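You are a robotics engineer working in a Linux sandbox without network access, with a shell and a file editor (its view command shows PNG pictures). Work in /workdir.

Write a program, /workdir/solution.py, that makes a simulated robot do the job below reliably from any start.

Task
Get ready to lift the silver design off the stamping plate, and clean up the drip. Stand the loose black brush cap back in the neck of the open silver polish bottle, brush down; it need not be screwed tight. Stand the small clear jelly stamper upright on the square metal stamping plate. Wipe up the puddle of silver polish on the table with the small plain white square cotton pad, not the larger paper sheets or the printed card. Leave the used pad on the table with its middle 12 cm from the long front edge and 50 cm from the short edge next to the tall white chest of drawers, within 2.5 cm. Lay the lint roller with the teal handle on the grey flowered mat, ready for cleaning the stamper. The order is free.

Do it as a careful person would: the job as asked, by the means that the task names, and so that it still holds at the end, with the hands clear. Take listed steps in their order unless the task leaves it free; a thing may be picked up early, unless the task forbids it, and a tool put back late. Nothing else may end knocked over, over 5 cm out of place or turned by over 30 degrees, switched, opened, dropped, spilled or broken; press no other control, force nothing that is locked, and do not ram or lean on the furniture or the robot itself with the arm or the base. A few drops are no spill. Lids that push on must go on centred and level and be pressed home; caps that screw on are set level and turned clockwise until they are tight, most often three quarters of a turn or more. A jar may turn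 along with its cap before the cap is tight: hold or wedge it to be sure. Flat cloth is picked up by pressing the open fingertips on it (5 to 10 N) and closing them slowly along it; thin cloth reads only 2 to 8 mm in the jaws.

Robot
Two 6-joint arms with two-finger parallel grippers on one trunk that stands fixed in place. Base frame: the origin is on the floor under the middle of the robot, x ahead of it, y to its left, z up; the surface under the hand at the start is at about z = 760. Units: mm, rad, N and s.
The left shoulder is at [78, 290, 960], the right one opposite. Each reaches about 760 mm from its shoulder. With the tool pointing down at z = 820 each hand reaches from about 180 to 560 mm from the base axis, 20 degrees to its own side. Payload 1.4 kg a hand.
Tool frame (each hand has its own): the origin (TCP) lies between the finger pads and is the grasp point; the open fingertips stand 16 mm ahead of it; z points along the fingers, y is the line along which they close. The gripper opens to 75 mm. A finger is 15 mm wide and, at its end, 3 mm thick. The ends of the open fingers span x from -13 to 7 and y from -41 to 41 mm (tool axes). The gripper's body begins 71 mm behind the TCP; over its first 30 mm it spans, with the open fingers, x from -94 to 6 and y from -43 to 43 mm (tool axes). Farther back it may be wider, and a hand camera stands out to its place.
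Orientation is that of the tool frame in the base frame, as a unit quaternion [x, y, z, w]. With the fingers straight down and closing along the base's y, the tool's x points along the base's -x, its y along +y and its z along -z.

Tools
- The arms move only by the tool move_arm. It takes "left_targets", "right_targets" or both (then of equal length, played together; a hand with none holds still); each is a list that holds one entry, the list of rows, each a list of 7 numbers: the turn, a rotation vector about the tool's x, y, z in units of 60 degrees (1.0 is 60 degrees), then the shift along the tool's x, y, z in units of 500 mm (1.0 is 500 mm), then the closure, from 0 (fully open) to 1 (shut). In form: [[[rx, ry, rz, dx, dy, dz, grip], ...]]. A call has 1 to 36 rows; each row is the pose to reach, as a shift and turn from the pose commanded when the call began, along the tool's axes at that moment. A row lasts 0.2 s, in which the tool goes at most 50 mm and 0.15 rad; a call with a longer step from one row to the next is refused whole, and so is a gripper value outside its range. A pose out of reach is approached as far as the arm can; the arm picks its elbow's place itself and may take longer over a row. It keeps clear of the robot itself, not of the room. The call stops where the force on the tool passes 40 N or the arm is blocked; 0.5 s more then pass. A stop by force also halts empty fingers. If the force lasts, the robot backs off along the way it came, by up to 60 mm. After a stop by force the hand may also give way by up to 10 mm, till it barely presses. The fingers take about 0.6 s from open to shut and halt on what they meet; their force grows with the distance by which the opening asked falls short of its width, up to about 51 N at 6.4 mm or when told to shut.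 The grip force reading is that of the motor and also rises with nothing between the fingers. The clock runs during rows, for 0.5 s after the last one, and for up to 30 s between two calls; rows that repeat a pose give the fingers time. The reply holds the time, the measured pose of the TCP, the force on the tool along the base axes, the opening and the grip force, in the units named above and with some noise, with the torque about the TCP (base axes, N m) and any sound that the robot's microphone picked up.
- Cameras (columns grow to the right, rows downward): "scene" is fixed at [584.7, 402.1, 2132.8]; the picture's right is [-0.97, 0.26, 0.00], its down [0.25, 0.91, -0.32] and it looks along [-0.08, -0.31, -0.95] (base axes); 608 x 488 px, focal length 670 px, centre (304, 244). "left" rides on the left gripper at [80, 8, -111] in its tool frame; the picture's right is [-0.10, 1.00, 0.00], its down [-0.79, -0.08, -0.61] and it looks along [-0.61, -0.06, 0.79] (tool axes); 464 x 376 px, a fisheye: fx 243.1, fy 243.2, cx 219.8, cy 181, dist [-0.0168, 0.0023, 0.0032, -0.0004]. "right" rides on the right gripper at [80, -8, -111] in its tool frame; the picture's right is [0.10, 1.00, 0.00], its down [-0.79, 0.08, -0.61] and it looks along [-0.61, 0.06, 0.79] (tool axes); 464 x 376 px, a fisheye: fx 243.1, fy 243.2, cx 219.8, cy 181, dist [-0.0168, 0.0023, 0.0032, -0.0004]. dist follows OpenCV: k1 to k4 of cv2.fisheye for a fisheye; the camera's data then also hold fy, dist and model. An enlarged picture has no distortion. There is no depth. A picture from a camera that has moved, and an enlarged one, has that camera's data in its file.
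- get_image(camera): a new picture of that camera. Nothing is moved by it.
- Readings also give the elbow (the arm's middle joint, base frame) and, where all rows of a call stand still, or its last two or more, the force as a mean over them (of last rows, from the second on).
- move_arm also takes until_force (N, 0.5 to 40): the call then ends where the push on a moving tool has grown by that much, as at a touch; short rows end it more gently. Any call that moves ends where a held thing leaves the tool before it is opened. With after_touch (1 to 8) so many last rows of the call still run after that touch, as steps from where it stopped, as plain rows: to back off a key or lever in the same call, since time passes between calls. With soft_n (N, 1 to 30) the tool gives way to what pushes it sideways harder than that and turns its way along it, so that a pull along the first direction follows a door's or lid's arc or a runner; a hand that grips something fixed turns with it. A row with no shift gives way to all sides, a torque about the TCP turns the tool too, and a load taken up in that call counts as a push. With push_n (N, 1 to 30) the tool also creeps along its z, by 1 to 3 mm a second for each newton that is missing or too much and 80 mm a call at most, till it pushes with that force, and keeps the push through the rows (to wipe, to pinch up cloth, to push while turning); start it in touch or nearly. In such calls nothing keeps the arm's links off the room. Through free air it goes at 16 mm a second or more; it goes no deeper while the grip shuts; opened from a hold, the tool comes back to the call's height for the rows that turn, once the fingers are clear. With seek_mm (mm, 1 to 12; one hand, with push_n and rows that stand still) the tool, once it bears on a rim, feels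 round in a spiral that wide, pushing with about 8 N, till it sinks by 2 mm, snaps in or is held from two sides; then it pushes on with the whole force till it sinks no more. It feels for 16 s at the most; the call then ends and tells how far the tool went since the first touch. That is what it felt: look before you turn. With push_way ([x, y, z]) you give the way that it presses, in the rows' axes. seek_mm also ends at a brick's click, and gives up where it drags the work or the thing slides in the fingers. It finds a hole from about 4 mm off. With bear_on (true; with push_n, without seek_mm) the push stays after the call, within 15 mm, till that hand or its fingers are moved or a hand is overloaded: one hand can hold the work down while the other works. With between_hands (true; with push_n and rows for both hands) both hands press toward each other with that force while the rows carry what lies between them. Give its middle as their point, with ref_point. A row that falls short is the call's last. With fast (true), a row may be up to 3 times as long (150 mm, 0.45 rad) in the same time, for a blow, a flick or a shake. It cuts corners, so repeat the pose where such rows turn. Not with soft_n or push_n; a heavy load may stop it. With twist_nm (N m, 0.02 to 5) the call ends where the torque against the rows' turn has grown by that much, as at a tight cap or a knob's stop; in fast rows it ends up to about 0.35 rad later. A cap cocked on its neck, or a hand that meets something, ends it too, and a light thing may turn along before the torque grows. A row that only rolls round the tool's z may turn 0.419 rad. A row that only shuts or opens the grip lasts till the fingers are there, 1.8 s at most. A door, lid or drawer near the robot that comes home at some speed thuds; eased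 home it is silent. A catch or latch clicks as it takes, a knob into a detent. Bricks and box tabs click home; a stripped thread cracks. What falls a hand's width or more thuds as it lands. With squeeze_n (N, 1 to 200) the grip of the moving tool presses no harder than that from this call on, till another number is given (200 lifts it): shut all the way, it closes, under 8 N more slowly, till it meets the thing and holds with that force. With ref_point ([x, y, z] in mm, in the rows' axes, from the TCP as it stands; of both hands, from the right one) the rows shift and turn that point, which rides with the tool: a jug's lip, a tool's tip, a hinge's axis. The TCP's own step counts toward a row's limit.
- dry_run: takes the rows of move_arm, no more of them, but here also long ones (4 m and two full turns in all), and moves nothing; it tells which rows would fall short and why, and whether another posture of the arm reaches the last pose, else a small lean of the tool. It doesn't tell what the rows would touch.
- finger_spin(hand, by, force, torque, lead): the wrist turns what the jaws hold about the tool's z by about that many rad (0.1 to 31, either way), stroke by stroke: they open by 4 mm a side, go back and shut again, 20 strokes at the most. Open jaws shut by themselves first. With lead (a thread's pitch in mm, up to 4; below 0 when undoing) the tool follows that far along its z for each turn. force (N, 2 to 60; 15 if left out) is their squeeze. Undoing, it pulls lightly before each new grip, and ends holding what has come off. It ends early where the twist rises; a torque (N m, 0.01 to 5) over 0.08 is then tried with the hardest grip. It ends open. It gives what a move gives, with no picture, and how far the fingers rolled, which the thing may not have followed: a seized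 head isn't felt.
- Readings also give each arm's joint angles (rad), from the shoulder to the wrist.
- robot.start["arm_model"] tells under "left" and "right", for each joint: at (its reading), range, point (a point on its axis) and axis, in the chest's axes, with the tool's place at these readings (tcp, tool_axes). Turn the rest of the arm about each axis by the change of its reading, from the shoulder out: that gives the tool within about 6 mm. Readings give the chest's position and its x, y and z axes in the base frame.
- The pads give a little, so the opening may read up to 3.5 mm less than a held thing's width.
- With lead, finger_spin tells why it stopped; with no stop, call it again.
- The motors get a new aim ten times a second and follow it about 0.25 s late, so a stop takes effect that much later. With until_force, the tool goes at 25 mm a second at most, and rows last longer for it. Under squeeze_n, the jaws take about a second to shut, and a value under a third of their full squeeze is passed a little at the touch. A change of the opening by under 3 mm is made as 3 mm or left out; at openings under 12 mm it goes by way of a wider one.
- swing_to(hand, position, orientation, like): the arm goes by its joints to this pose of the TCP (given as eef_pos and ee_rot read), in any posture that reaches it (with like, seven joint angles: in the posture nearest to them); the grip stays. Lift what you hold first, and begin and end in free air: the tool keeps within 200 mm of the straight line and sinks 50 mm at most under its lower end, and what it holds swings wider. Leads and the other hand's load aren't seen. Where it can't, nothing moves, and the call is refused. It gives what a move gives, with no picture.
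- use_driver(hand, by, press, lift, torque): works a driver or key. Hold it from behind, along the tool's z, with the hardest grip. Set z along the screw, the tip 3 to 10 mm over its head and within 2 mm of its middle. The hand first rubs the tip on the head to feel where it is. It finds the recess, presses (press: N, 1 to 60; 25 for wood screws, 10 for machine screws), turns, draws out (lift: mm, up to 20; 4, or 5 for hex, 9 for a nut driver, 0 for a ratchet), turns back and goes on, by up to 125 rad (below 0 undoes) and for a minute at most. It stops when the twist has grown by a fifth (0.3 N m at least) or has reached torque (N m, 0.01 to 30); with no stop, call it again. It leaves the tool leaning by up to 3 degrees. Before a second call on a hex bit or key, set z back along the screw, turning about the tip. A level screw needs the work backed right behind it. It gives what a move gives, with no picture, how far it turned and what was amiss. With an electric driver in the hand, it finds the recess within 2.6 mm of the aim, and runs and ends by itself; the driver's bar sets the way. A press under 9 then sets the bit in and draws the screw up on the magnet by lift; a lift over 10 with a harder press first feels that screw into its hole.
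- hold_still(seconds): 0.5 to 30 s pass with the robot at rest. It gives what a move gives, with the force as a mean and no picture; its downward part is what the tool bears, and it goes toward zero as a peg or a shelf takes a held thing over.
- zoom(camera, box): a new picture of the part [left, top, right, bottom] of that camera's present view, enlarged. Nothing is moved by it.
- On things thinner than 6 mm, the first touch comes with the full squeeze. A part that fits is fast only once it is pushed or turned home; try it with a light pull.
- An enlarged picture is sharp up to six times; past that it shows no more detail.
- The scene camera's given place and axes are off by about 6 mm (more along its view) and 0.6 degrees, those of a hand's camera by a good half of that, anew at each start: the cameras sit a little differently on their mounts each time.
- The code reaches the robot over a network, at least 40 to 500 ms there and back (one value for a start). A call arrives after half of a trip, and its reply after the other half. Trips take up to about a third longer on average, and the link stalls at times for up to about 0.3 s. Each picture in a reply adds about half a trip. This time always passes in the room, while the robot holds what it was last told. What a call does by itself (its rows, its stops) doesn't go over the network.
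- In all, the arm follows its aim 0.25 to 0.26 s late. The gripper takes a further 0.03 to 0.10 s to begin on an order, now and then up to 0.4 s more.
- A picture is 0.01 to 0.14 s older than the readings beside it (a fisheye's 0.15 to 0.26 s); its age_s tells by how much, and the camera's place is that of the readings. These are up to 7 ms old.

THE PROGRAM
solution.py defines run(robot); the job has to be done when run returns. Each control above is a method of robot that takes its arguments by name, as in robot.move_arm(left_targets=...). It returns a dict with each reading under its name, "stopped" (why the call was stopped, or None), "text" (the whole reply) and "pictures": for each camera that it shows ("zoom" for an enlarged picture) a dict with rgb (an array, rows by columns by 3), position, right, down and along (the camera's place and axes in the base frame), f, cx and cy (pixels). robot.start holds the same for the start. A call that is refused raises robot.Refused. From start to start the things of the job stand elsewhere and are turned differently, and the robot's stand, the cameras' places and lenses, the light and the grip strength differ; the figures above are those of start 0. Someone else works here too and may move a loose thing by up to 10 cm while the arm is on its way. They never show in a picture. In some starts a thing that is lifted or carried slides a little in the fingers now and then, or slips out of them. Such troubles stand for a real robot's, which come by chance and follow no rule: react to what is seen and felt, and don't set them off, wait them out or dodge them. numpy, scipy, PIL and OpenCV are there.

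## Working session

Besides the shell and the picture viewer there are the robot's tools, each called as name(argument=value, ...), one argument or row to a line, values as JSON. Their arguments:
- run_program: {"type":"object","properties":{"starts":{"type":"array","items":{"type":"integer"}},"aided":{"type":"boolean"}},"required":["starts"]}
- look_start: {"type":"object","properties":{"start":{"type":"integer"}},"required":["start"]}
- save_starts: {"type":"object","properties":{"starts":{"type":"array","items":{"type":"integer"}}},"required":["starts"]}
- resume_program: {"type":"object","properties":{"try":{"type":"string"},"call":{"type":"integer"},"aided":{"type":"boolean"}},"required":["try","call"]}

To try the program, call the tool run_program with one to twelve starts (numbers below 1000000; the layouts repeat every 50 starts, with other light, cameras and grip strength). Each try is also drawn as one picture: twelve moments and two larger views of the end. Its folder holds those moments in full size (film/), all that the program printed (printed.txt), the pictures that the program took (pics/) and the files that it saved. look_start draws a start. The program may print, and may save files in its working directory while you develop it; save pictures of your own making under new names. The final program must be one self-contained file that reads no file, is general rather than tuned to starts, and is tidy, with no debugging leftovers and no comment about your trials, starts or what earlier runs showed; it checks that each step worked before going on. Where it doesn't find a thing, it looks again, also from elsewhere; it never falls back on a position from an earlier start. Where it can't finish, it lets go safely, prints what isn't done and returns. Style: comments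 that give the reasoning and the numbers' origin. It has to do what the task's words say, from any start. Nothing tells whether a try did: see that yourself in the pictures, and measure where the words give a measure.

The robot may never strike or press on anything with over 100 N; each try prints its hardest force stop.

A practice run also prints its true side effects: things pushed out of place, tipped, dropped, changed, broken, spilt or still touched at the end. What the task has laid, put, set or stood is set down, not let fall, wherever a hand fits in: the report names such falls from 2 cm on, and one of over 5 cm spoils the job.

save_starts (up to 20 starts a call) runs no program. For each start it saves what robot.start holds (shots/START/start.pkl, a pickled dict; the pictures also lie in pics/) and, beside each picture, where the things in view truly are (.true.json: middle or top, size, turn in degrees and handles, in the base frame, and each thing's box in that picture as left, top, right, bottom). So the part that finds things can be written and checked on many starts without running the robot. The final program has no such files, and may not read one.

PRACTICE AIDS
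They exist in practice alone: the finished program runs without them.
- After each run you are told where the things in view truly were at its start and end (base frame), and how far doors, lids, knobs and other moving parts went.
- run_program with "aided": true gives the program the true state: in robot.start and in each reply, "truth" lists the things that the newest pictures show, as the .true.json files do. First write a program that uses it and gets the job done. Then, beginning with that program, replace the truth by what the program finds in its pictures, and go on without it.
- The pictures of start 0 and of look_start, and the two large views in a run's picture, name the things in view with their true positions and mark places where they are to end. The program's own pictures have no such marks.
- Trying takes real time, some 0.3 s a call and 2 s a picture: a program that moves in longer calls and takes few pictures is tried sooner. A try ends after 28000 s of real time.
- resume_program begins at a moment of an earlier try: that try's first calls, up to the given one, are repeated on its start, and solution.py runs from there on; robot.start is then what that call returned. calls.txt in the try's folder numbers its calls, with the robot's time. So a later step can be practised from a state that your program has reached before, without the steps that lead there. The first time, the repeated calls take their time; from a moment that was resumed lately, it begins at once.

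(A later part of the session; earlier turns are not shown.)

run_program(
  starts=[38,39,189,288,289,339,49],
)

```text
start 38: the program ran to its end; ended at 800 s after 505 calls; force stops 0; side effects: none; picture: runs/065_start38/film.png
truly, at the start (base frame, mm): polish brush cap middle [655.0, -110.0, 770.0], turned -13.0 degrees; silver stamping polish middle [636.0, -2.0, 785.0], turned 70.0 degrees; jelly stamper middle [706.0, 13.0, 784.0], turned -173.0 degrees; penguin stamping plate middle [672.0, -90.0, 762.0], turned 82.0 degrees; cotton pad middle [389.0, -35.0, 761.0], its own corners [[383.0, 3.0, 761.0], [350.0, -41.0, 761.0], [394.0, -74.0, 761.0], [427.0, -30.0, 761.0]], 100% lying open; table front strip top [463.0, 103.0, 760.0], turned -135.0 degrees; lint roller middle [691.0, 372.0, 783.0], turned 146.0 degrees; flowered work mat middle [670.0, -105.0, 761.0], turned -135.0 degrees; polish brush cap middle [424.0, -219.0, 798.0], turned -160.0 degrees; polish brush cap middle [389.0, -269.0, 798.0], turned -146.0 degrees; blue stamping polish middle [424.0, -219.0, 783.0], turned -160.0 degrees; polish brush cap middle [346.0, -318.0, 798.0], turned -104.0 degrees; white stamping polish middle [389.0, -269.0, 783.0], turned -146.0 degrees; polish brush cap middle [470.0, -272.0, 798.0], turned -132.0 degrees; polish brush cap middle [435.0, -322.0, 798.0], turned -118.0 degrees; gel polish bottle middle [346.0, -318.0, 783.0], turned -104.0 degrees
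truly, at the end (base frame, mm): polish brush cap middle [638.0, -7.0, 804.0], turned -59.0 degrees; silver stamping polish middle [638.0, -7.0, 785.0], turned 65.0 degrees; jelly stamper middle [674.0, -91.0, 785.0], turned 179.0 degrees; penguin stamping plate middle [673.0, -90.0, 762.0], turned 82.0 degrees; cotton pad middle [282.0, -78.0, 761.0], its own corners [[258.0, -47.0, 761.0], [251.0, -101.0, 761.0], [305.0, -109.0, 761.0], [312.0, -54.0, 761.0]], 100% lying open; table front strip top [463.0, 103.0, 760.0], turned -135.0 degrees; lint roller middle [553.0, -127.0, 784.0], turned 68.0 degrees; flowered work mat middle [671.0, -105.0, 761.0], turned -135.0 degrees; remover bottle cap middle [311.0, -679.0, 888.0], turned -147.0 degrees; mixer power key middle [344.0, -520.0, 782.0], slid to -0.0 (shut 0.0, open 2.0); mixer cup middle [375.0, -559.0, 818.0], slid to -0.0 (shut 0.0, open 3.0); remover bottle middle [311.0, -679.0, 826.0], turned -147.0 degrees; vortex mixer middle [370.0, -554.0, 785.0], turned -135.0 degrees; polish brush cap middle [346.0, -318.0, 798.0], turned -104.0 degrees; gel polish bottle middle [346.0, -318.0, 783.0], turned -104.0 degrees; polish brush cap middle [389.0, -269.0, 798.0], turned -146.0 degrees
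truly, parts that move: mixer cup slides from 0 (shut) to 3 (open) mm: -0 at the start, -0 to -0 on the way, -0 at the end; mixer power key slides from 0 (shut) to 2 (open) mm: -0 at the start, -0 to -0 on the way, -0 at the end; jelly stamper head slides from 0 (shut) to 4 (open) mm: -0 at the start, -0 to -0 on the way, -0 at the end; dispenser lid turns from 0 (shut) to 125 (open) degrees: 0 at the start, 0 to 0 on the way, 0 at the end; sticky roll turns from 0 (shut) to 360 (open) degrees: -0 at the start, -6.1 to -0 on the way, -1.9 at the end
All steps are done.
calls 505 time None real 1190s goal err [ 0.8 -1.1]

start 39: the program ran to its end; ended at 1199 s after 649 calls; force stops 0; side effects: none; picture: runs/065_start39/film.png
truly, at the start (base frame, mm): polish brush cap middle [655.0, -110.0, 770.0], turned -13.0 degrees; silver stamping polish middle [643.0, -7.0, 785.0], turned 62.0 degrees; jelly stamper middle [728.0, -13.0, 784.0], turned -117.0 degrees; penguin stamping plate middle [672.0, -90.0, 762.0], turned 82.0 degrees; cotton pad middle [389.0, -35.0, 761.0], its own corners [[383.0, 3.0, 761.0], [350.0, -41.0, 761.0], [394.0, -74.0, 761.0], [427.0, -30.0, 761.0]], 100% lying open; table front strip top [463.0, 103.0, 760.0], turned -135.0 degrees; lint roller middle [573.0, 288.0, 783.0], turned -72.0 degrees; flowered work mat middle [670.0, -105.0, 761.0], turned -135.0 degrees; polish brush cap middle [424.0, -219.0, 798.0], turned -160.0 degrees; polish brush cap middle [389.0, -269.0, 798.0], turned -146.0 degrees; polish brush cap middle [347.0, -318.0, 798.0], turned -104.0 degrees; blue stamping polish middle [424.0, -219.0, 783.0], turned -160.0 degrees; white stamping polish middle [389.0, -269.0, 783.0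], turned -146.0 degrees; gel polish bottle middle [347.0, -318.0, 783.0], turned -104.0 degrees; polish brush cap middle [470.0, -272.0, 798.0], turned -132.0 degrees; polish brush cap middle [435.0, -322.0, 798.0], turned -118.0 degrees
truly, at the end (base frame, mm): polish brush cap middle [646.0, -30.0, 804.0], turned -51.0 degrees; silver stamping polish middle [646.0, -30.0, 785.0], turned 71.0 degrees; jelly stamper middle [776.0, -58.0, 784.0], turned -124.0 degrees; penguin stamping plate middle [666.0, -87.0, 762.0], turned 82.0 degrees; cotton pad middle [279.0, -76.0, 761.0], its own corners [[286.0, -39.0, 761.0], [242.0, -68.0, 761.0], [273.0, -112.0, 761.0], [316.0, -84.0, 761.0]], 100% lying open; table front strip top [463.0, 103.0, 760.0], turned -135.0 degrees; lint roller middle [696.0, 1.0, 784.0], turned 1.0 degrees; flowered work mat middle [664.0, -101.0, 761.0], turned -135.0 degrees; remover bottle cap middle [311.0, -679.0, 888.0], turned -147.0 degrees; remover bottle middle [311.0, -679.0, 826.0], turned -147.0 degrees; mixer cup middle [375.0, -559.0, 818.0], slid to -0.0 (shut 0.0, open 3.0); vortex mixer middle [370.0, -554.0, 785.0], turned -135.0 degrees; polish brush cap middle [347.0, -318.0, 798.0], turned -104.0 degrees; gel polish bottle middle [347.0, -318.0, 783.0], turned -104.0 degrees; polish brush cap middle [389.0, -269.0, 798.0], turned -146.0 degrees; polish brush cap middle [435.0, -322.0, 798.0], turned -118.0 degrees
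truly, parts that move: mixer cup slides from 0 (shut) to 3 (open) mm: -0 at the start, -0 to -0 on the way, -0 at the end; mixer power key slides from 0 (shut) to 2 (open) mm: -0 at the start, -0 to -0 on the way, -0 at the end; jelly stamper head slides from 0 (shut) to 4 (open) mm: -0 at the start, -0 to -0 on the way, -0 at the end; sticky roll turns from 0 (shut) to 360 (open) degrees: -0 at the start, -14.5 to 8.8 on the way, -11 at the end; dispenser lid turns from 0 (shut) to 125 (open) degrees: 0 at the start, 0 to 0 on the way, 0 at the end
Could not stand the stamper on the plate this time: neither arm can take the stamper to its place
Could not stand the stamper on the plate this time: neither arm can take the stamper to its place
Could not stand the stamper on the plate this time: neither arm can take the stamper to its place
Could not stand the stamper on the plate this time: neither arm can take the stamper to its place
Not done: stand the stamper on the plate
calls 649 time None real 1717s goal err [5.6 2.7]

start 189: the program ran to its end; ended at 1200 s after 759 calls; force stops 0; side effects: none; picture: runs/065_start189/film.png
truly, at the start (base frame, mm): polish brush cap middle [655.0, -110.0, 770.0], turned -13.0 degrees; silver stamping polish middle [643.0, -7.0, 785.0], turned 62.0 degrees; jelly stamper middle [728.0, -13.0, 784.0], turned -117.0 degrees; penguin stamping plate middle [672.0, -90.0, 762.0], turned 82.0 degrees; cotton pad middle [389.0, -35.0, 761.0], its own corners [[383.0, 3.0, 761.0], [350.0, -41.0, 761.0], [394.0, -74.0, 761.0], [427.0, -30.0, 761.0]], 100% lying open; table front strip top [463.0, 103.0, 760.0], turned -135.0 degrees; lint roller middle [573.0, 288.0, 783.0], turned -72.0 degrees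; flowered work mat middle [670.0, -105.0, 761.0], turned -135.0 degrees; polish brush cap middle [424.0, -219.0, 798.0], turned -160.0 degrees; polish brush cap middle [389.0, -269.0, 798.0], turned -146.0 degrees; polish brush cap middle [347.0, -318.0, 798.0], turned -104.0 degrees; blue stamping polish middle [424.0, -219.0, 783.0], turned -160.0 degrees; white stamping polish middle [389.0, -269.0, 783.0], turned -146.0 degrees; polish brush cap middle [470.0, -272.0, 798.0], turned -132.0 degrees; gel polish bottle middle [347.0, -318.0, 783.0], turned -104.0 degrees; polish brush cap middle [435.0, -322.0, 798.0], turned -118.0 degrees
truly, at the end (base frame, mm): polish brush cap middle [647.0, -7.0, 804.0], turned -56.0 degrees; silver stamping polish middle [647.0, -7.0, 785.0], turned 61.0 degrees; jelly stamper middle [675.0, -90.0, 785.0], turned -146.0 degrees; penguin stamping plate middle [673.0, -90.0, 762.0], turned 82.0 degrees; cotton pad middle [281.0, -75.0, 761.0], its own corners [[271.0, -39.0, 761.0], [244.0, -86.0, 761.0], [292.0, -112.0, 761.0], [319.0, -65.0, 761.0]], 100% lying open; table front strip top [463.0, 103.0, 760.0], turned -135.0 degrees; lint roller middle [554.0, -124.0, 784.0], turned -106.0 degrees; flowered work mat middle [670.0, -105.0, 761.0], turned -135.0 degrees; remover bottle cap middle [311.0, -679.0, 888.0], turned -147.0 degrees; mixer cup middle [375.0, -559.0, 818.0], slid to -0.0 (shut 0.0, open 3.0); remover bottle middle [311.0, -679.0, 826.0], turned -147.0 degrees; vortex mixer middle [370.0, -554.0, 785.0], turned -135.0 degrees; polish brush cap middle [347.0, -318.0, 798.0], turned -104.0 degrees; gel polish bottle middle [347.0, -318.0, 783.0], turned -104.0 degrees; polish brush cap middle [389.0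, -269.0, 798.0], turned -146.0 degrees; polish brush cap middle [435.0, -322.0, 798.0], turned -118.0 degrees
truly, parts that move: mixer cup slides from 0 (shut) to 3 (open) mm: -0 at the start, -0 to -0 on the way, -0 at the end; mixer power key slides from 0 (shut) to 2 (open) mm: -0 at the start, -0 to -0 on the way, -0 at the end; jelly stamper head slides from 0 (shut) to 4 (open) mm: -0 at the start, -0 to -0 on the way, -0 at the end; sticky roll turns from 0 (shut) to 360 (open) degrees: -0 at the start, -0 to 16.9 on the way, 1.8 at the end; dispenser lid turns from 0 (shut) to 125 (open) degrees: 0 at the start, 0 to 0 on the way, 0 at the end
All steps are done.
calls 759 time None real 1819s goal err [ 1.1 -1.5]

start 288: the program ran to its end; ended at 1170 s after 720 calls; force stops 0; side effects: none; picture: runs/065_start288/film.png
truly, at the start (base frame, mm): polish brush cap middle [655.0, -110.0, 770.0], turned -13.0 degrees; silver stamping polish middle [636.0, -2.0, 785.0], turned 70.0 degrees; jelly stamper middle [706.0, 13.0, 784.0], turned -173.0 degrees; penguin stamping plate middle [672.0, -90.0, 762.0], turned 82.0 degrees; cotton pad middle [389.0, -35.0, 761.0], its own corners [[383.0, 3.0, 761.0], [350.0, -41.0, 761.0], [394.0, -74.0, 761.0], [427.0, -30.0, 761.0]], 100% lying open; table front strip top [463.0, 103.0, 760.0], turned -135.0 degrees; lint roller middle [691.0, 373.0, 783.0], turned 146.0 degrees; flowered work mat middle [670.0, -105.0, 761.0], turned -135.0 degrees; polish brush cap middle [424.0, -219.0, 798.0], turned -160.0 degrees; polish brush cap middle [389.0, -269.0, 798.0], turned -146.0 degrees; polish brush cap middle [347.0, -318.0, 798.0], turned -104.0 degrees; blue stamping polish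 middle [424.0, -219.0, 783.0], turned -160.0 degrees; white stamping polish middle [389.0, -269.0, 783.0], turned -146.0 degrees; polish brush cap middle [470.0, -272.0, 798.0], turned -132.0 degrees; gel polish bottle middle [347.0, -318.0, 783.0], turned -104.0 degrees; polish brush cap middle [435.0, -322.0, 798.0], turned -118.0 degrees
truly, at the end (base frame, mm): polish brush cap middle [639.0, 6.0, 804.0], turned 90.0 degrees; silver stamping polish middle [639.0, 6.0, 785.0], turned 70.0 degrees; jelly stamper middle [739.0, -42.0, 784.0], turned -154.0 degrees; penguin stamping plate middle [671.0, -91.0, 762.0], turned 81.0 degrees; cotton pad middle [274.0, -77.0, 761.0], its own corners [[267.0, -39.0, 761.0], [237.0, -85.0, 761.0], [282.0, -114.0, 761.0], [312.0, -69.0, 761.0]], 100% lying open; table front strip top [463.0, 103.0, 760.0], turned -135.0 degrees; lint roller middle [598.0, -119.0, 784.0], turned 73.0 degrees; flowered work mat middle [670.0, -104.0, 761.0], turned -135.0 degrees; remover bottle cap middle [311.0, -679.0, 888.0], turned -147.0 degrees; mixer cup middle [375.0, -559.0, 818.0], slid to -0.0 (shut 0.0, open 3.0); remover bottle middle [311.0, -679.0, 826.0], turned -147.0 degrees; vortex mixer middle [370.0, -554.0, 785.0], turned -135.0 degrees; polish brush cap middle [347.0, -318.0, 798.0], turned -104.0 degrees; gel polish bottle middle [347.0, -318.0, 783.0], turned -104.0 degrees; polish brush cap middle [389.0, -269.0, 798.0], turned -146.0 degrees; polish brush cap middle [435.0, -322.0, 798.0], turned -118.0 degrees
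truly, parts that move: mixer cup slides from 0 (shut) to 3 (open) mm: -0 at the start, -0 to -0 on the way, -0 at the end; mixer power key slides from 0 (shut) to 2 (open) mm: -0 at the start, -0 to -0 on the way, -0 at the end; jelly stamper head slides from 0 (shut) to 4 (open) mm: -0 at the start, -0 to -0 on the way, -0 at the end; dispenser lid turns from 0 (shut) to 125 (open) degrees: 0 at the start, 0 to 0 on the way, 0 at the end; sticky roll turns from 0 (shut) to 360 (open) degrees: -0 at the start, -18.7 to -0 on the way, -18.6 at the end
Could not stand the stamper on the plate this time: the stamper is nowhere to be seen
Could not stand the stamper on the plate this time: the stamper is nowhere to be seen
Could not stand the stamper on the plate this time: the stamper is nowhere to be seen
Could not stand the stamper on the plate this time: the stamper is nowhere to be seen
Not done: stand the stamper on the plate
calls 720 time None real 1999s goal err [ 1.2 -3.4]

start 289: the program ran to its end; ended at 928 s after 564 calls; force stops 0; side effects: none; picture: runs/065_start289/film.png
truly, at the start (base frame, mm): polish brush cap middle [655.0, -110.0, 770.0], turned -13.0 degrees; silver stamping polish middle [643.0, -7.0, 785.0], turned 62.0 degrees; jelly stamper middle [728.0, -13.0, 784.0], turned -117.0 degrees; penguin stamping plate middle [672.0, -90.0, 762.0], turned 82.0 degrees; cotton pad middle [389.0, -35.0, 761.0], its own corners [[383.0, 3.0, 761.0], [350.0, -41.0, 761.0], [394.0, -74.0, 761.0], [427.0, -30.0, 761.0]], 100% lying open; table front strip top [463.0, 103.0, 760.0], turned -135.0 degrees; lint roller middle [573.0, 288.0, 783.0], turned -72.0 degrees; flowered work mat middle [670.0, -105.0, 761.0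], turned -135.0 degrees; mixer cup middle [375.0, -559.0, 818.0], slid to -0.0 (shut 0.0, open 3.0); mixer power key middle [344.0, -520.0, 782.0], slid to -0.0 (shut 0.0, open 2.0); remover bottle cap middle [311.0, -679.0, 888.0], turned -147.0 degrees; polish brush cap middle [347.0, -318.0, 798.0], turned -104.0 degrees; vortex mixer middle [370.0, -554.0, 785.0], turned -135.0 degrees; remover bottle middle [311.0, -679.0, 826.0], turned -147.0 degrees; gel polish bottle middle [347.0, -318.0, 783.0], turned -104.0 degrees; polish brush cap middle [435.0, -322.0, 798.0], turned -118.0 degrees
truly, at the end (base frame, mm): polish brush cap middle [643.0, -6.0, 804.0], turned -64.0 degrees; silver stamping polish middle [643.0, -6.0, 785.0], turned 60.0 degrees; jelly stamper middle [671.0, -90.0, 785.0], turned -146.0 degrees; penguin stamping plate middle [670.0, -90.0, 762.0], turned 81.0 degrees; cotton pad middle [282.0, -77.0, 761.0], its own corners [[268.0, -42.0, 761.0], [246.0, -91.0, 761.0], [296.0, -113.0, 761.0], [317.0, -63.0, 761.0]], 100% lying open; table front strip top [463.0, 103.0, 760.0], turned -135.0 degrees; lint roller middle [548.0, -123.0, 784.0], turned -105.0 degrees; flowered work mat middle [668.0, -104.0, 761.0], turned -135.0 degrees; remover bottle cap middle [311.0, -679.0, 888.0], turned -147.0 degrees; mixer power key middle [344.0, -520.0, 782.0], slid to -0.0 (shut 0.0, open 2.0); mixer cup middle [375.0, -559.0, 818.0], slid to -0.0 (shut 0.0, open 3.0); remover bottle middle [311.0, -679.0, 826.0], turned -147.0 degrees; vortex mixer middle [370.0, -554.0, 785.0], turned -135.0 degrees; polish brush cap middle [347.0, -318.0, 798.0], turned -104.0 degrees; gel polish bottle middle [347.0, -318.0, 783.0], turned -104.0 degrees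; polish brush cap middle [389.0, -269.0, 798.0], turned -146.0 degrees
truly, parts that move: mixer cup slides from 0 (shut) to 3 (open) mm: -0 at the start, -0 to -0 on the way, -0 at the end; mixer power key slides from 0 (shut) to 2 (open) mm: -0 at the start, -0 to -0 on the way, -0 at the end; jelly stamper head slides from 0 (shut) to 4 (open) mm: -0 at the start, -0 to -0 on the way, -0 at the end; sticky roll turns from 0 (shut) to 360 (open) degrees: -0 at the start, -0 to 24.7 on the way, 22.7 at the end; dispenser lid turns from 0 (shut) to 125 (open) degrees: 0 at the start, 0 to 0 on the way, 0 at the end
All steps are done.
calls 564 time None real 1347s goal err [2.4 0.3]

start 339: the program ran to its end; ended at 808 s after 583 calls; force stops 0; side effects: none; picture: runs/065_start339/film.png
truly, at the start (base frame, mm): polish brush cap middle [655.0, -110.0, 770.0], turned -13.0 degrees; silver stamping polish middle [643.0, -7.0, 785.0], turned 62.0 degrees; jelly stamper middle [728.0, -13.0, 784.0], turned -117.0 degrees; penguin stamping plate middle [672.0, -90.0, 762.0], turned 82.0 degrees; cotton pad middle [389.0, -35.0, 761.0], its own corners [[383.0, 3.0, 761.0], [350.0, -41.0, 761.0], [394.0, -74.0, 761.0], [427.0, -30.0, 761.0]], 100% lying open; table front strip top [463.0, 103.0, 760.0], turned -135.0 degrees; lint roller middle [573.0, 288.0, 783.0], turned -72.0 degrees; flowered work mat middle [670.0, -105.0, 761.0], turned -135.0 degrees; remover bottle cap middle [311.0, -679.0, 888.0], turned -147.0 degrees; mixer cup middle [375.0, -559.0, 818.0], slid to -0.0 (shut 0.0, open 3.0); polish brush cap middle [346.0, -318.0, 798.0], turned -104.0 degrees; vortex mixer middle [370.0, -554.0, 785.0], turned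 -135.0 degrees; remover bottle middle [311.0, -679.0, 826.0], turned -147.0 degrees; gel polish bottle middle [346.0, -318.0, 783.0], turned -104.0 degrees; polish brush cap middle [435.0, -322.0, 798.0], turned -118.0 degrees; polish brush cap middle [389.0, -269.0, 798.0], turned -146.0 degrees
truly, at the end (base frame, mm): polish brush cap middle [642.0, -6.0, 804.0], turned -68.0 degrees; silver stamping polish middle [642.0, -6.0, 785.0], turned 62.0 degrees; jelly stamper middle [673.0, -92.0, 785.0], turned -147.0 degrees; penguin stamping plate middle [671.0, -91.0, 762.0], turned 82.0 degrees; cotton pad middle [285.0, -69.0, 761.0], its own corners [[287.0, -30.0, 761.0], [246.0, -68.0, 761.0], [283.0, -107.0, 761.0], [323.0, -71.0, 761.0]], 100% lying open; table front strip top [463.0, 103.0, 760.0], turned -135.0 degrees; lint roller middle [555.0, -138.0, 784.0], turned -97.0 degrees; flowered work mat middle [670.0, -105.0, 761.0], turned -135.0 degrees; remover bottle cap middle [311.0, -679.0, 888.0], turned -147.0 degrees; mixer power key middle [344.0, -520.0, 782.0], slid to -0.0 (shut 0.0, open 2.0); remover bottle middle [311.0, -679.0, 826.0], turned -147.0 degrees; mixer cup middle [375.0, -559.0, 818.0], slid to -0.0 (shut 0.0, open 3.0); vortex mixer middle [370.0, -554.0, 785.0], turned -135.0 degrees; polish brush cap middle [346.0, -318.0, 798.0], turned -104.0 degrees; gel polish bottle middle [346.0, -318.0, 783.0], turned -104.0 degrees; polish brush cap middle [389.0, -269.0, 798.0], turned -146.0 degrees
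truly, parts that move: mixer cup slides from 0 (shut) to 3 (open) mm: -0 at the start, -0 to -0 on the way, -0 at the end; mixer power key slides from 0 (shut) to 2 (open) mm: -0 at the start, -0 to -0 on the way, -0 at the end; jelly stamper head slides from 0 (shut) to 4 (open) mm: -0 at the start, -0 to -0 on the way, -0 at the end; sticky roll turns from 0 (shut) to 360 (open) degrees: -0 at the start, -0 to 26.9 on the way, 24.8 at the end; dispenser lid turns from 0 (shut) to 125 (open) degrees: 0 at the start, 0 to 0 on the way, 0 at the end
All steps are done.
calls 583 time None real 1265s goal err [0.8 0.4]

start 49: the program ran to its end; ended at 723 s after 424 calls; force stops 0; side effects: none; picture: runs/065_start49/film.png
truly, at the start (base frame, mm): polish brush cap middle [591.0, 85.0, 770.0], turned 32.0 degrees; silver stamping polish middle [520.0, 116.0, 785.0], turned 53.0 degrees; jelly stamper middle [719.0, 210.0, 784.0], turned -82.0 degrees; penguin stamping plate middle [589.0, 112.0, 762.0], turned 126.0 degrees; cotton pad middle [350.0, -50.0, 761.0], its own corners [[319.0, -27.0, 761.0], [327.0, -81.0, 761.0], [381.0, -73.0, 761.0], [373.0, -19.0, 761.0]], 100% lying open; table front strip top [305.0, 100.0, 760.0], turned -90.0 degrees; lint roller middle [275.0, 304.0, 783.0], turned 33.0 degrees; flowered work mat middle [598.0, 100.0, 761.0], turned -90.0 degrees; sticky roll middle [318.0, 332.0, 783.0], turned to -0.0 degrees (shut 0.0, open 360.0); practice nail on the grey stand middle [483.0, 215.0, 778.0], turned -78.0 degrees; practice nail on the white stand middle [490.0, 270.0, 778.0], turned -95.0 degrees; polish brush cap middle [505.0, -155.0, 798.0], turned -115.0 degrees; blue stamping polish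 middle [505.0, -155.0, 783.0], turned -115.0 degrees; practice nail on the pink stand middle [500.0, 355.0, 777.0], turned -86.0 degrees; polish brush cap middle [515.0, -215.0, 798.0], turned -101.0 degrees; practice nail on the black stand middle [550.0, 275.0, 778.0], turned -104.0 degrees
truly, at the end (base frame, mm): polish brush cap middle [518.0, 118.0, 804.0], turned 64.0 degrees; silver stamping polish middle [518.0, 118.0, 785.0], turned 48.0 degrees; jelly stamper middle [591.0, 110.0, 785.0], turned -86.0 degrees; penguin stamping plate middle [585.0, 110.0, 762.0], turned 126.0 degrees; cotton pad middle [309.0, -148.0, 761.0], its own corners [[278.0, -125.0, 761.0], [287.0, -179.0, 761.0], [341.0, -171.0, 761.0], [332.0, -117.0, 761.0]], 100% lying open; table front strip top [305.0, 100.0, 760.0], turned -90.0 degrees; lint roller middle [488.0, 24.0, 784.0], turned -81.0 degrees; flowered work mat middle [595.0, 99.0, 761.0], turned -90.0 degrees
truly, parts that move: sticky roll turns from 0 (shut) to 360 (open) degrees: -0 at the start, -0.4 to 1.8 on the way, 0.3 at the end; jelly stamper head slides from 0 (shut) to 4 (open) mm: -0 at the start, -0 to -0 on the way, -0 at the end; dryer power key slides from 0 (shut) to 2 (open) mm: -0 at the start, -0 to -0 on the way, -0 at the end
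All steps are done.
calls 424 time None real 1314s goal err [ 6.7 -2. ]
```

```bash
cd /workdir; for s in 39 288; do echo == $s; sed -n '/ERRAND the stamper/,$p' runs/065_start$s/log.txt | sed 's/| lint.*scores/ scores/' | cut -c1-230 | head -30; grep SURVEY runs/065_start$s/log.txt | sed 's/| lint.*//' | head -5; done
```

```text
== 39
[53] SURVEY open bottle [-88.  50.] | plate [-8.7 11.7 36.6] | brush cap [-20.3 -20.4  25.1] | stamper [-23.6 104.7] 
[115] SURVEY open bottle [ -86.8 -157.5] | plate [-8.4 12.  37. ] | brush cap [-20.3 -20.3  25.1] | stamper [ 49.8 110. ] 
[218] SURVEY capped bottle [ -87.2 -157.6] | plate [-8.8 10.8 36.8] | stamper [ 49.8 109.9] 
[231] SURVEY capped bottle [ -87.2 -157.6] | plate [-8.8 10.9 36.8] | stamper [ 49.9 109.9] 
[244] SURVEY capped bottle [ -87.1 -157.6] | plate [-8.8 10.9 36.8] | stamper [ 49.9 110. ] 
== 288
[53] SURVEY open bottle [-97.   47.9] | brush cap [-20.1 -20.4 385.1] | stamper [-57.7 107.6] 
[103] SURVEY open bottle [-86.5 -78.3] | brush cap [-20.1 -20.4 385.1] 
[205] SURVEY capped bottle [-86.6 -78.1] 
[257] SURVEY capped bottle [-86.6 -78.1] 
[310] SURVEY capped bottle [-86.6 -78.1] 
```

```bash
cd /workdir; for s in 39 288; do echo == $s; sed -n 1,32p runs/065_start$s/log.txt | sed 's/| lint.*scores/ scores/' | cut -c1-260; done;  grep SURVEY runs/065_start288/log.txt | sed 's/.*scores//' | sed -n 2,4p| cut -c1-300
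```

```text
== 39
[53] SURVEY open bottle [-88.  50.] | plate [-8.7 11.7 36.6] | brush cap [-20.3 -20.4  25.1] | stamper [-23.6 104.7]  scores  bottle 0.54/0.29 capped 0.33/0.29 plate 0.65/0.26 cap 0.85/0.32 stamper 0.39/0.30 stand 0.72/0.68 bottle 0.54/0.29 capped 0.33/0.29 ro
[53] ERRAND the open bottle left cost 4.2 lean at place 50 grip [  0.   0. 782.] goal [ -86.5 -158.  -761. ] 0
[57]    fit the open bottle moved [-0.3 -0.1] [] score 0.51 reach 3 camz 861
[57]    fit the open bottle moved [ 4.1 -8.2] [] score 0.21 reach 12 camz 861
[60]   approach z 817 [-2.2  0.3  3. ] 0.1deg
[61]    fit the open bottle moved [0.3 0.1] [] score 0.39 reach 3 camz 827
[64]   approach z 798 [-0.8  0.9 -1.5] 0.2deg
[70]   settle x2 z 789 [-0.8  0.7 -2.8]
[76]    no locate at [462.9 443.1 778.9]
[79]    no locate at [464.6 443.7 779.7]
[79]   settle x3 z 782 [ 1.1 -0.2 -2.3]
[80]   jaws 0 25.6
[86]   travelled, height 18 w 25.6
[89]   approach z 792 [ 3.8  0.4 14.7] 0.7deg
[95]   settle x2 z 786 [-0.4  0.4 -1.2]
[99]   jaws 50.0 49.6
[115] SURVEY open bottle [ -86.8 -157.5] | plate [-8.4 12.  37. ] | brush cap [-20.3 -20.3  25.1] | stamper [ 49.8 110. ]  scores  bottle 0.65/0.28 capped 0.39/0.30 plate 0.65/0.27 cap 0.86/0.32 stamper 0.34/0.30 stand 0.72/0.68 bottle 0.65/0.28 capped 0.39/0.
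[115] ERRAND the brush cap right cost 0.6 lean at place 50 grip [-13.   -1.  781.4] goal [ 673.7 -278.    57.2] 171
[119]    fit the brush cap moved [ 0.  -0.4] [0.] score 0.62 reach 3 camz 885
[119]    fit the brush cap moved [ 0.  -0.4] [0.] score 0.62 reach 12 camz 885
[122]   approach z 816 [-1.7 -1.   3.1] 0.2deg
[123]    fit the brush cap moved [ 0.  -0.1] [0.] score 0.62 reach 3 camz 851
[126]   approach z 797 [ 0.8 -0.4  0.8] 0.2deg
[129]   settle x1 z 788 [ 0.8 -0.6 -0.2]
[138]   settle x3 z 781 [ 1.1 -0.4 -1.2]
[139]   jaws 0 15.3
[145]   travelled, height 32 w 15.1
[146]    grip slip [ 0.2 -0.3 -0.2] 2.6 q 0.70 w 15.1
[149]   approach z 888 [ 0.7 -0.9  4.8] 0.9deg
[152]   steer s 61 h 20 miss [-3.   2.1  2.7] tilt 2.6 | mid [  6.8   2.3 861.6] 
[155]   steer s 61 h 20 miss [-0.2  0.6 -1.1] tilt 2.3 | mid [  9.6   1.  857.9] 
[156]    grip slip [-0.1  0.1  0.2] 0.1 q 0.62 w 15.1
== 288
[53] SURVEY open bottle [-97.   47.9] | brush cap [-20.1 -20.4 385.1] | stamper [-57.7 107.6]  scores  bottle 0.55/0.29 capped 0.26/0.26 plate 0.20/0.12 cap 0.62/0.32 stamper 0.39/0.25 stand 0.90/0.72 bottle 0.55/0.29 capped 0.26/0.26 roller 0.96/0.25 pad 1.25
[53] ERRAND the open bottle left cost 2.6 lean at place 45 grip [  0.   0. 782.] goal [ -86.6  -77.9 -761. ] 0
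[57]    fit the open bottle moved [-0.3 -0.1] [] score 0.56 reach 3 camz 876
[57]    fit the open bottle moved [-0.4  0. ] [] score 0.55 reach 12 camz 876
[60]   approach z 817 [-1.9 -0.5  0.8] 0.3deg
[61]    fit the open bottle moved [0.2 0. ] [] score 0.44 reach 3 camz 838
[64]   approach z 798 [0.1 0.2 0.3] 0.3deg
[67]   settle x1 z 789 [-0.   0.1 -1.1]
[70]   settle x1 z 782 [0.8 0.4 0.3]
[71]   jaws 0 26.5
[77]   travelled, height 20 w 26.5
[80]   approach z 795 [ 3.7  0.4 14.7] 0.1deg
[83]   settle x1 z 789 [-0.8  0.   0.1]
[87]   jaws 50.0 50.4
[103] SURVEY open bottle [-86.5 -78.3] | brush cap [-20.1 -20.4 385.1]  scores  bottle 0.60/0.29 capped 0.33/0.25 plate 0.19/0.13 cap 0.62/0.25 stamper 0.25/0.20 stand 0.90/0.72 bottle 0.60/0.29 capped 0.33/0.25 roller 0.96/0.25 pad 1.25/0.62 stand 0.90/0.72
[103] ERRAND the brush cap right cost 0.5 lean at place 52 grip [-12.4  -1.6 782. ] goal [-684.9  406.3   57.2] -39
[107]    fit the brush cap moved [-0.1 -0.4] [0.] score 0.60 reach 3 camz 885
[107]    fit the brush cap moved [ 0.  -0.4] [0.] score 0.59 reach 12 camz 885
[110]   approach z 817 [0.2 0.2 3.3] 0.3deg
[111]    fit the brush cap moved [-0.1 -0.2] [0.] score 0.60 reach 3 camz 853
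[114]   approach z 798 [-0.3 -0.6  0.5] 0.4deg
[120]   settle x2 z 789 [0.6 1.4 0.3]
[123]   settle x1 z 782 [-0.4 -1.1 -0.9]
[124]   jaws 0 15.1
[130]   travelled, height 62 w 15.1
[131]    grip slip [ 0.3 -0.1  0.2] 3.3 q 0.71 w 15.1
[134]   approach z 890 [ 3.   0.8 11.9] 1.7deg
[137]   steer s 61 h 20 miss [ 2.9 -0.2  1.3] tilt 0.8 | mid [ -4.5   4.5 860.3] 
[140]   steer s 61 h 20 miss [-1.1 -2.  -3. ] tilt 0.4 | mid [ -8.2   3.1 856. ] 
[143]   steer s 61 h 20 miss [-0.8 -0.8 -2.6] tilt 0.1 | mid [ -7.8   4.1 856.4] 
[144]    grip slip [-0.3  0.   0.4] 0.0 q 0.67 w 15.1
[144]    fit the open bottle moved [0.7 0.4] [] score 0.53 reach 4 camz 1003
  bottle 0.60/0.29 capped 0.33/0.25 plate 0.19/0.13 cap 0.62/0.25 stamper 0.25/0.20 stand 0.90/0.72 bottle 0.60/0.29 capped 0.33/0.25 roller 0.96/0.25 pad 1.25/0.62 stand 0.90/0.72
  bottle 0.29/0.27 capped 0.71/0.25 plate 0.18/0.12 cap 0.26/0.11 stamper 0.26/0.20 stand 0.91/0.71 bottle 0.29/0.27 capped 0.50/0.25 roller 0.96/0.24 pad 1.26/0.62 stand 0.91/0.71
  stamper 0.24/0.20 stand 0.90/0.70 bottle 0.36/0.33 capped 0.51/0.40 plate 0.30/0.17 stamper 0.12/0.12 stand 0.19/0.16 bottle 0.18/0.15 capped 0.14/0.13 plate -0.33/-0.33 stamper 0.11/0.10 stand 0.16/0.14 bottle 0.14/0.12 capped 0.16/0.14 plate -0.36/-0.38 stamper 0.13/0.13 stand 0.39/0.34 bottle 0
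```

```bash
cd /workdir; python t75.py 065_start39:56,60,79,86,98 065_start288:56,60,70,77
```

```text
(no output)
```

View /workdir/v/b.png

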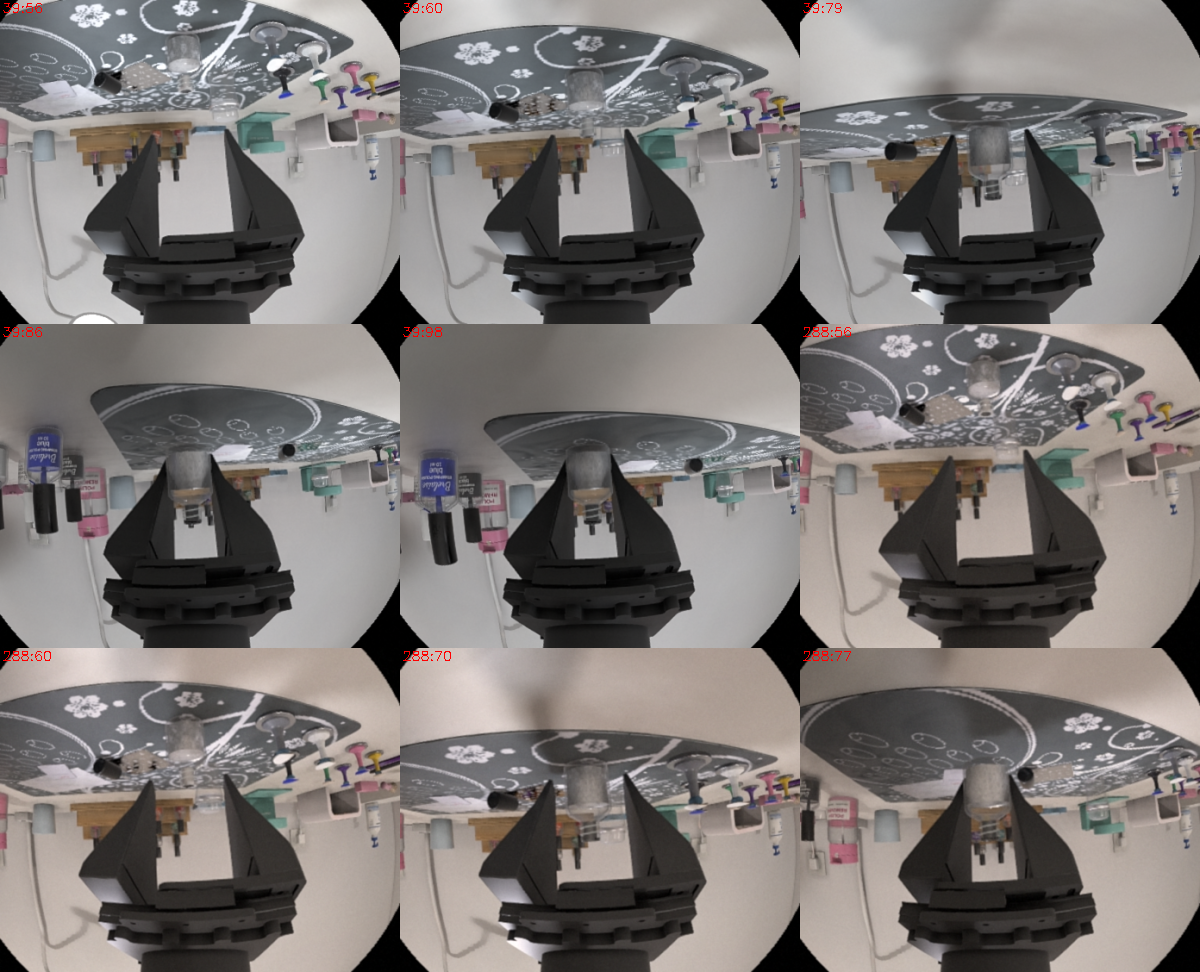

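```bash
cd /workdir; sed -n 1,199p src/e_things.py; cat > t118.py <<'E'
import dev,sys,numpy as np,cv2
from PIL import Image
M=dev.load();np.set_printoptions(precision=2,suppress=True)
run=sys.argv[1];V=[v for v in dev.views(run,M) if v.tag=='mat'];ns=sorted({v.extra['n'] for v in V});ims=[]
for k in map(int,sys.argv[2].split(',')):
    W=[v for v in V if v.extra['n']==ns[k]];c=W[0].extra['centre']
    P=M.Plan(W,c,(140,210),0.4,25)
    for s in (M.STAMPER,M.PLATE): print(ns[k],s.name,[(np.r_[x[:2]-c[:2]].round(),round(float(q),2)) for x,q in s.find(P,16)[:5]])
    ims.append(P.view.rgb[150:650,380:1050])
Image.fromarray(np.hstack(ims).astype(np.uint8)).save('v/b.png')
E
python t118.py 065_start288 0,1
```

```text
# ---------------------------------------------------------------- the things' shapes

def lifted(x, z):
    return np.stack([x[..., 0], x[..., 1], z + 0 * x[..., 0]], -1)


class Shape:
    """A kind of thing, known by its outline. Its place is x, y and, unless it is round, a heading.

    The least scores lie between those of the real thing and of the best look-alike on this table.
    """

    headings = ()

    def __init__(self, name, least, least_close):
        self.name, self.least, self.least_close = name, least, least_close

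    def blocks(self, x):
        return []

    def fit(self, view, x, reach, edges=None):
        """The place within reach mm of x that fits a view best, and its score."""
        size = np.linalg.norm(lifted(x, MAT_Z) - view.C) / view.f[0]  # mm a pixel
        scale = np.array([1, 1, 1 / self.radius])[:len(x)]
        coarse = max(0.8, reach / 8)
        for blur, step, halvings in ((max(coarse / size, 1.2), coarse, 0), (1.3, coarse / 2, 2)):
            seen = edges or Edges(view, blur)
            x, score = search(lambda x: seen.score(self.lines(x, view.C)), x,
                              np.minimum(reach, [99, 99, 6 * step][:len(x)]) * scale, step * scale, halvings)
            reach = 2 * step
        return x, score

    def find(self, plan, count=8, expected=None):
        """The likeliest places in a plan, with their scores, the best first.

        Where a hand has just left the thing, a fainter outline will do: the soaked pad is as dull
        as the table, and the plate's pattern shines through the stamper.
        """
        best, which = np.full_like(plan.relief, -9), np.zeros(plan.relief.shape, np.uint8)
        for index, scan in enumerate(self.scans(plan)):
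            which[scan > best] = index
            best = np.maximum(best, scan)
        cue = self.cue(plan)
        if expected is not None:
            cue += self.least / 2 * (np.linalg.norm(plan.points[..., :2] - expected[:2], axis=-1) < 15)
        scores, found = best + cue, []
        for _ in range(count):
            row, column = k = np.unravel_index(scores.argmax(), scores.shape)
            cv2.circle(scores, (int(column), int(row)), int(6 / plan.step), -9.0, -1)
            start = np.append(plan.points[k][:2], self.headings[which[k]:][:1])
            x, score = self.fit(plan.view, start, 0.8, plan)
            found.append((x, self.judge(plan, x, score + cue[k])))
        return sorted(found, key=lambda f: -f[1])

    def scans(self, plan):
        return (plan.scan(self.lines(np.array([0, 0, angle]), 1e4 * UP)) for angle in self.headings)

    def cue(self, plan):
        """A map of what speaks against a place apart from its outline; 0 where nothing does."""
        return np.zeros_like(plan.relief)

    def judge(self, plan, x, score):
        return score


class Upright(Shape):
    """A round thing that stands; its rings are (radius, z)."""

    def __init__(self, name, least, least_close, rings, tiers):
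        super().__init__(name, least, least_close)
        self.rings, self.tiers = rings, tiers
        self.radius = max(radius for radius, _ in rings)

    def blocks(self, x):
        return [block(x, radius, top) for radius, top in self.tiers]

    def lines(self, x, eye):
        return [arc(lifted(x, z), UP, radius, eye) for radius, z in self.rings]

    def scans(self, plan):
        return [np.mean([plan.scan([ring]) for ring in self.lines(np.zeros(2), np.array([1.0, 0, 1e4]))], 0)]


class Stamper(Upright):
    WAIST = np.interp(np.linspace(0, 5, 21), range(6), [14.7, 14.2, 13.8, 14.2, 15.1, 15.9])[:, None]

    def lines(self, x, eye):
        """A hand camera looks at it slantwise, and so also sees its waist."""
        waist = flanks(lifted(x, 766.0), lifted(x, 796.0), self.WAIST, eye, len(self.WAIST))
        return super().lines(x, eye) + waist * bool(eye[2] < 1500)

    def cue(self, plan):
        """Its rings are faint, but its head is milky: nothing in it is as dark as the bare mat."""
        darkest = cv2.erode(plan.blurred(plan.relief, 1.0), disc(10 / plan.step))
        return plan.overhead(np.clip(darkest, 0, 0.2), 812.0) - 0.2


class Glass(Shape):
    """The open bottle as a hand camera sees it, slantwise; arcs are (radius, z, first and last angle, points)."""

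    radius = 13.75

    def __init__(self, least_close, arcs):
        super().__init__("the open bottle", None, least_close)
        self.arcs = arcs

    def lines(self, x, eye):
        return [arc(lifted(x, z), UP, radius, eye, *span) for radius, z, *span in self.arcs]


class UnderCap(Glass):
    """What the cap and the fingers leave in sight of it: arcs that face the picture's lower edge."""

    def __init__(self, view):
        super().__init__(0.29, [(5.9, 805.7, -1.1, 1.1, 9), (5.9, 798.2, -1.1, 1.1, 9), (12.1, 789.5, -1, 1, 21),
                                (13.5, 761.7, -1, 1, 17)])
        self.down = at_height(view.R[:, 1], 0)

    def lines(self, x, eye):
        return super().lines(x, eye + 300 * self.down)


class Square(Shape):
    headings = np.radians(np.arange(0, 90, 3.0))

    def __init__(self, name, least, least_close, side, z):
        super().__init__(name, least, least_close)
        self.radius, self.z = side / 2, z

    def lines(self, x, eye):
        out = [heading(x[..., 2] + k * np.pi / 2)[..., None, :] * self.radius for k in range(5)]
        middle = lifted(x, self.z)[..., None, :]
        return [middle + out[k] + np.linspace(-0.9, 0.9, 21)[:, None] * out[k + 1] for k in range(4)]


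class Plate(Square):
    def cue(self, plan):
        """A sheet's corner has two of its sides, but is plain; the plate is etched all over."""
        detail = np.abs(plan.blurred(plan.relief, 0.4) - plan.blurred(plan.relief, 1.0))
        busy = np.minimum(plan.blurred(np.minimum(detail, 0.04), 3) / 0.02, 1)
        return 0.8 * (plan.blurred(busy, 12) - 1)

    def judge(self, plan, x, score):
        """It may be as grey as the mat; still its tint differs by 2 per cent along all four sides."""
        middle, rgb = lifted(x, self.z), plan.blurred(plan.view.rgb, 0.6)
        sides = np.array(self.lines(x, plan.view.C)) - middle
        inside, outside = (np.percentile(plan.view.sample(middle + k * sides, rgb), 25, axis=1) for k in (0.92, 1.1))
        step = np.log((inside + 12) / (outside + 12))
        step -= 0.9 * step.mean(1, keepdims=True)  # shadows and the mat's flowers make steps of brightness
        return score - 0.25 * max(1 - np.linalg.norm(step, axis=1).min() / 0.02, 0)


CAP_RADIUS, CAP_LENGTH, BRUSH_END = 8.15, 32.0, 61.0  # the last counts from the cap's top


def cap_lines(top, axis, eye):
    """The outline of the cap and its stem; axis points from its top to the brush."""
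    mouth = top + CAP_LENGTH * axis
    return [*flanks(top, mouth, CAP_RADIUS, eye, 17), arc(top + 0.8 * axis, axis, 8.0, eye, 1.2, 5.08, 11),
            arc(mouth, axis, CAP_RADIUS, eye, -1.3, 1.3, 11), *flanks(mouth + 3 * axis, mouth + 16 * axis, 2.0, eye, 6)]


class LyingCap(Shape):
    """Its place is that of the middle of its body, which is black and has no pattern."""

    headings = np.radians(np.arange(0, 360, 6.0))
    radius, z = CAP_LENGTH / 2, MAT_Z + 9

    def lines(self, x, eye):
        axis = heading(x[..., 2])
        return cap_lines(lifted(x, self.z) - self.radius * axis, axis, eye)

    def blocks(self, x):
        return [block(x, 0, self.z + CAP_RADIUS, (self.radius, CAP_RADIUS))]

    def cue(self, plan):
        dark = plan.blurred(plan.relief < -0.35, 4)
        return plan.overhead(np.minimum(dark, 0.6), self.z) - 0.6

    def judge(self, plan, x, score):
        along = plan.along(grid(lifted(x, self.z + 3), (13, 6), 1.0, x[2]).transpose(1, 0, 2))
        return score + along.mean() + 2 * np.minimum(along, 0).mean()  # its shading runs lengthwise

    def stem(self, plan, x):
        """Over 1.5 where a bright strip with two clear edges goes on from the body; elsewhere mostly under 0.7."""
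        strip = grid(lifted(x, self.z) + 25 * heading(x[2]), (7, 4), 0.5, x[2]).transpose(1, 0, 2)
        edges = plan.along(strip).mean(1)
        bright = np.percentile(plan.view.sample(strip, plan.relief), 15, axis=1)
        return edges[:8].max() + edges[9:].max() + bright[4:13].max()

    def find(self, plan, count=8, expected=None):
        """Its body fits either way round, so the stem decides."""
        found = [(way, score + 0.1 * self.stem(plan, way))
                 for x, score in super().find(plan, count, expected) for way in (x, x + [0, 0, np.pi])]
        return sorted(found, key=lambda f: -f[1])


53 the stamper [(array([-58., 107.]), 0.4), (array([-113.,  179.]), 0.25), (array([-59., 110.]), 0.23), (array([-117.,  178.]), 0.2), (array([-20., -71.]), 0.16)]
53 the plate [(array([-113.,  156.]), 0.19), (array([-113.,  123.]), 0.15), (array([113., -53.]), 0.13), (array([-113.,  169.]), 0.13), (array([113., 180.]), 0.12)]
103 the stamper [(array([-113.,  179.]), 0.25), (array([ 5., 92.]), 0.2), (array([-90., -66.]), 0.19), (array([-20., -71.]), 0.16), (array([-9., 58.]), 0.13)]
103 the plate [(array([113., -53.]), 0.15), (array([-113.,  123.]), 0.15), (array([113., 180.]), 0.12), (array([ 112., -112.]), 0.1), (array([-113.,  181.]), 0.1)]
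```

View /workdir/v/b.png

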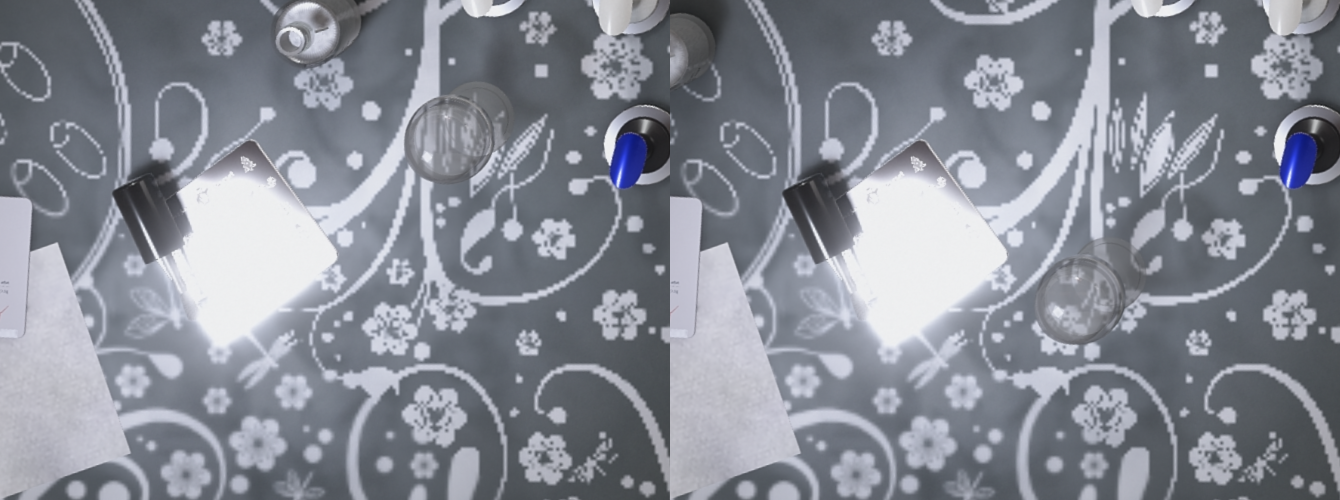

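```bash
cd /workdir; python - <<'E'
import glob,re,numpy as np
n=0;st=[];pl=[]
for f in sorted(glob.glob('runs/0[56]*/log.txt')):
    prev=None;cur=None;n+=1;k=0
    for l in open(f):
        m=re.search(r'ERRAND the (.*?) (left|right)',l)
        if m: cur=m[1]
        if 'PADSLIDE' in l: cur='cotton pad'
        if 'SURVEY' in l:
            T={a.strip():np.array([float(x) for x in b.split()])[:2] for a,b in re.findall(r'(?:SURVEY|\|) ([a-z ]+) \[(.*?)\]',l.split('stands')[0])}
            m=re.search(r'scores.*?plate (\S+?)/(\S+).*?stamper (\S+?)/(\S+)',l)
            if m and k==0: pl.append((float(m[1]),f[5:-8]));st.append((float(m[3]),f[5:-8]))
            k+=1
            if prev:
                for a in T:
                    if a in prev and np.linalg.norm(T[a]-prev[a])>14 and (a!=cur or bad): print(f[5:-8],a,prev[a].round(),(T[a]-prev[a]).round(),'during',cur)
            prev=T;cur=None;bad=False
        if 'not where it was' in l: bad=True
print(n,sorted(st)[:12],sorted(pl)[:8])
E
```

```text
051_start17 cotton pad [-248. -268.] [-87. 170.] during cotton pad
051_start21 stamper [ 46. 108.] [28. 71.] during stamper
052_start17 cotton pad [-290. -245.] [-54. 146.] during cotton pad
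052_start28 plate [-9. 12.] [-12.  17.] during lint roller
054_start55 stamper [ 76. 140.] [  5. -94.] during stamper
055_start71 stamper [ 47. 108.] [ 41. -89.] during stamper
058_start38 cotton pad [-297. -258.] [   8. -119.] during cotton pad
061_start139 cotton pad [-288. -277.] [-72.  -0.] during cotton pad
062_start189 plate [-9. 12.] [  4. -31.] during stamper
062_start189 plate [ -5. -19.] [  9. -18.] during stamper
062_start39 plate [-9. 12.] [ -0. -30.] during stamper
065_start39 stamper [-24. 105.] [73.  5.] during open bottle
83 [(0.31, '055_start63'), (0.32, '065_start289'), (0.33, '054_start59'), (0.35, '051_start17'), (0.35, '052_start17'), (0.35, '052_start28'), (0.35, '053_start28'), (0.35, '055_start60'), (0.35, '055_start65'), (0.35, '055_start68'), (0.35, '057_start89'), (0.35, '058_start89')] [(0.2, '065_start288'), (0.33, '058_start88'), (0.33, '061_start88'), (0.37, '053_start28'), (0.37, '054_start53'), (0.4, '052_start28'), (0.65, '058_start39'), (0.65, '061_start39')]
```

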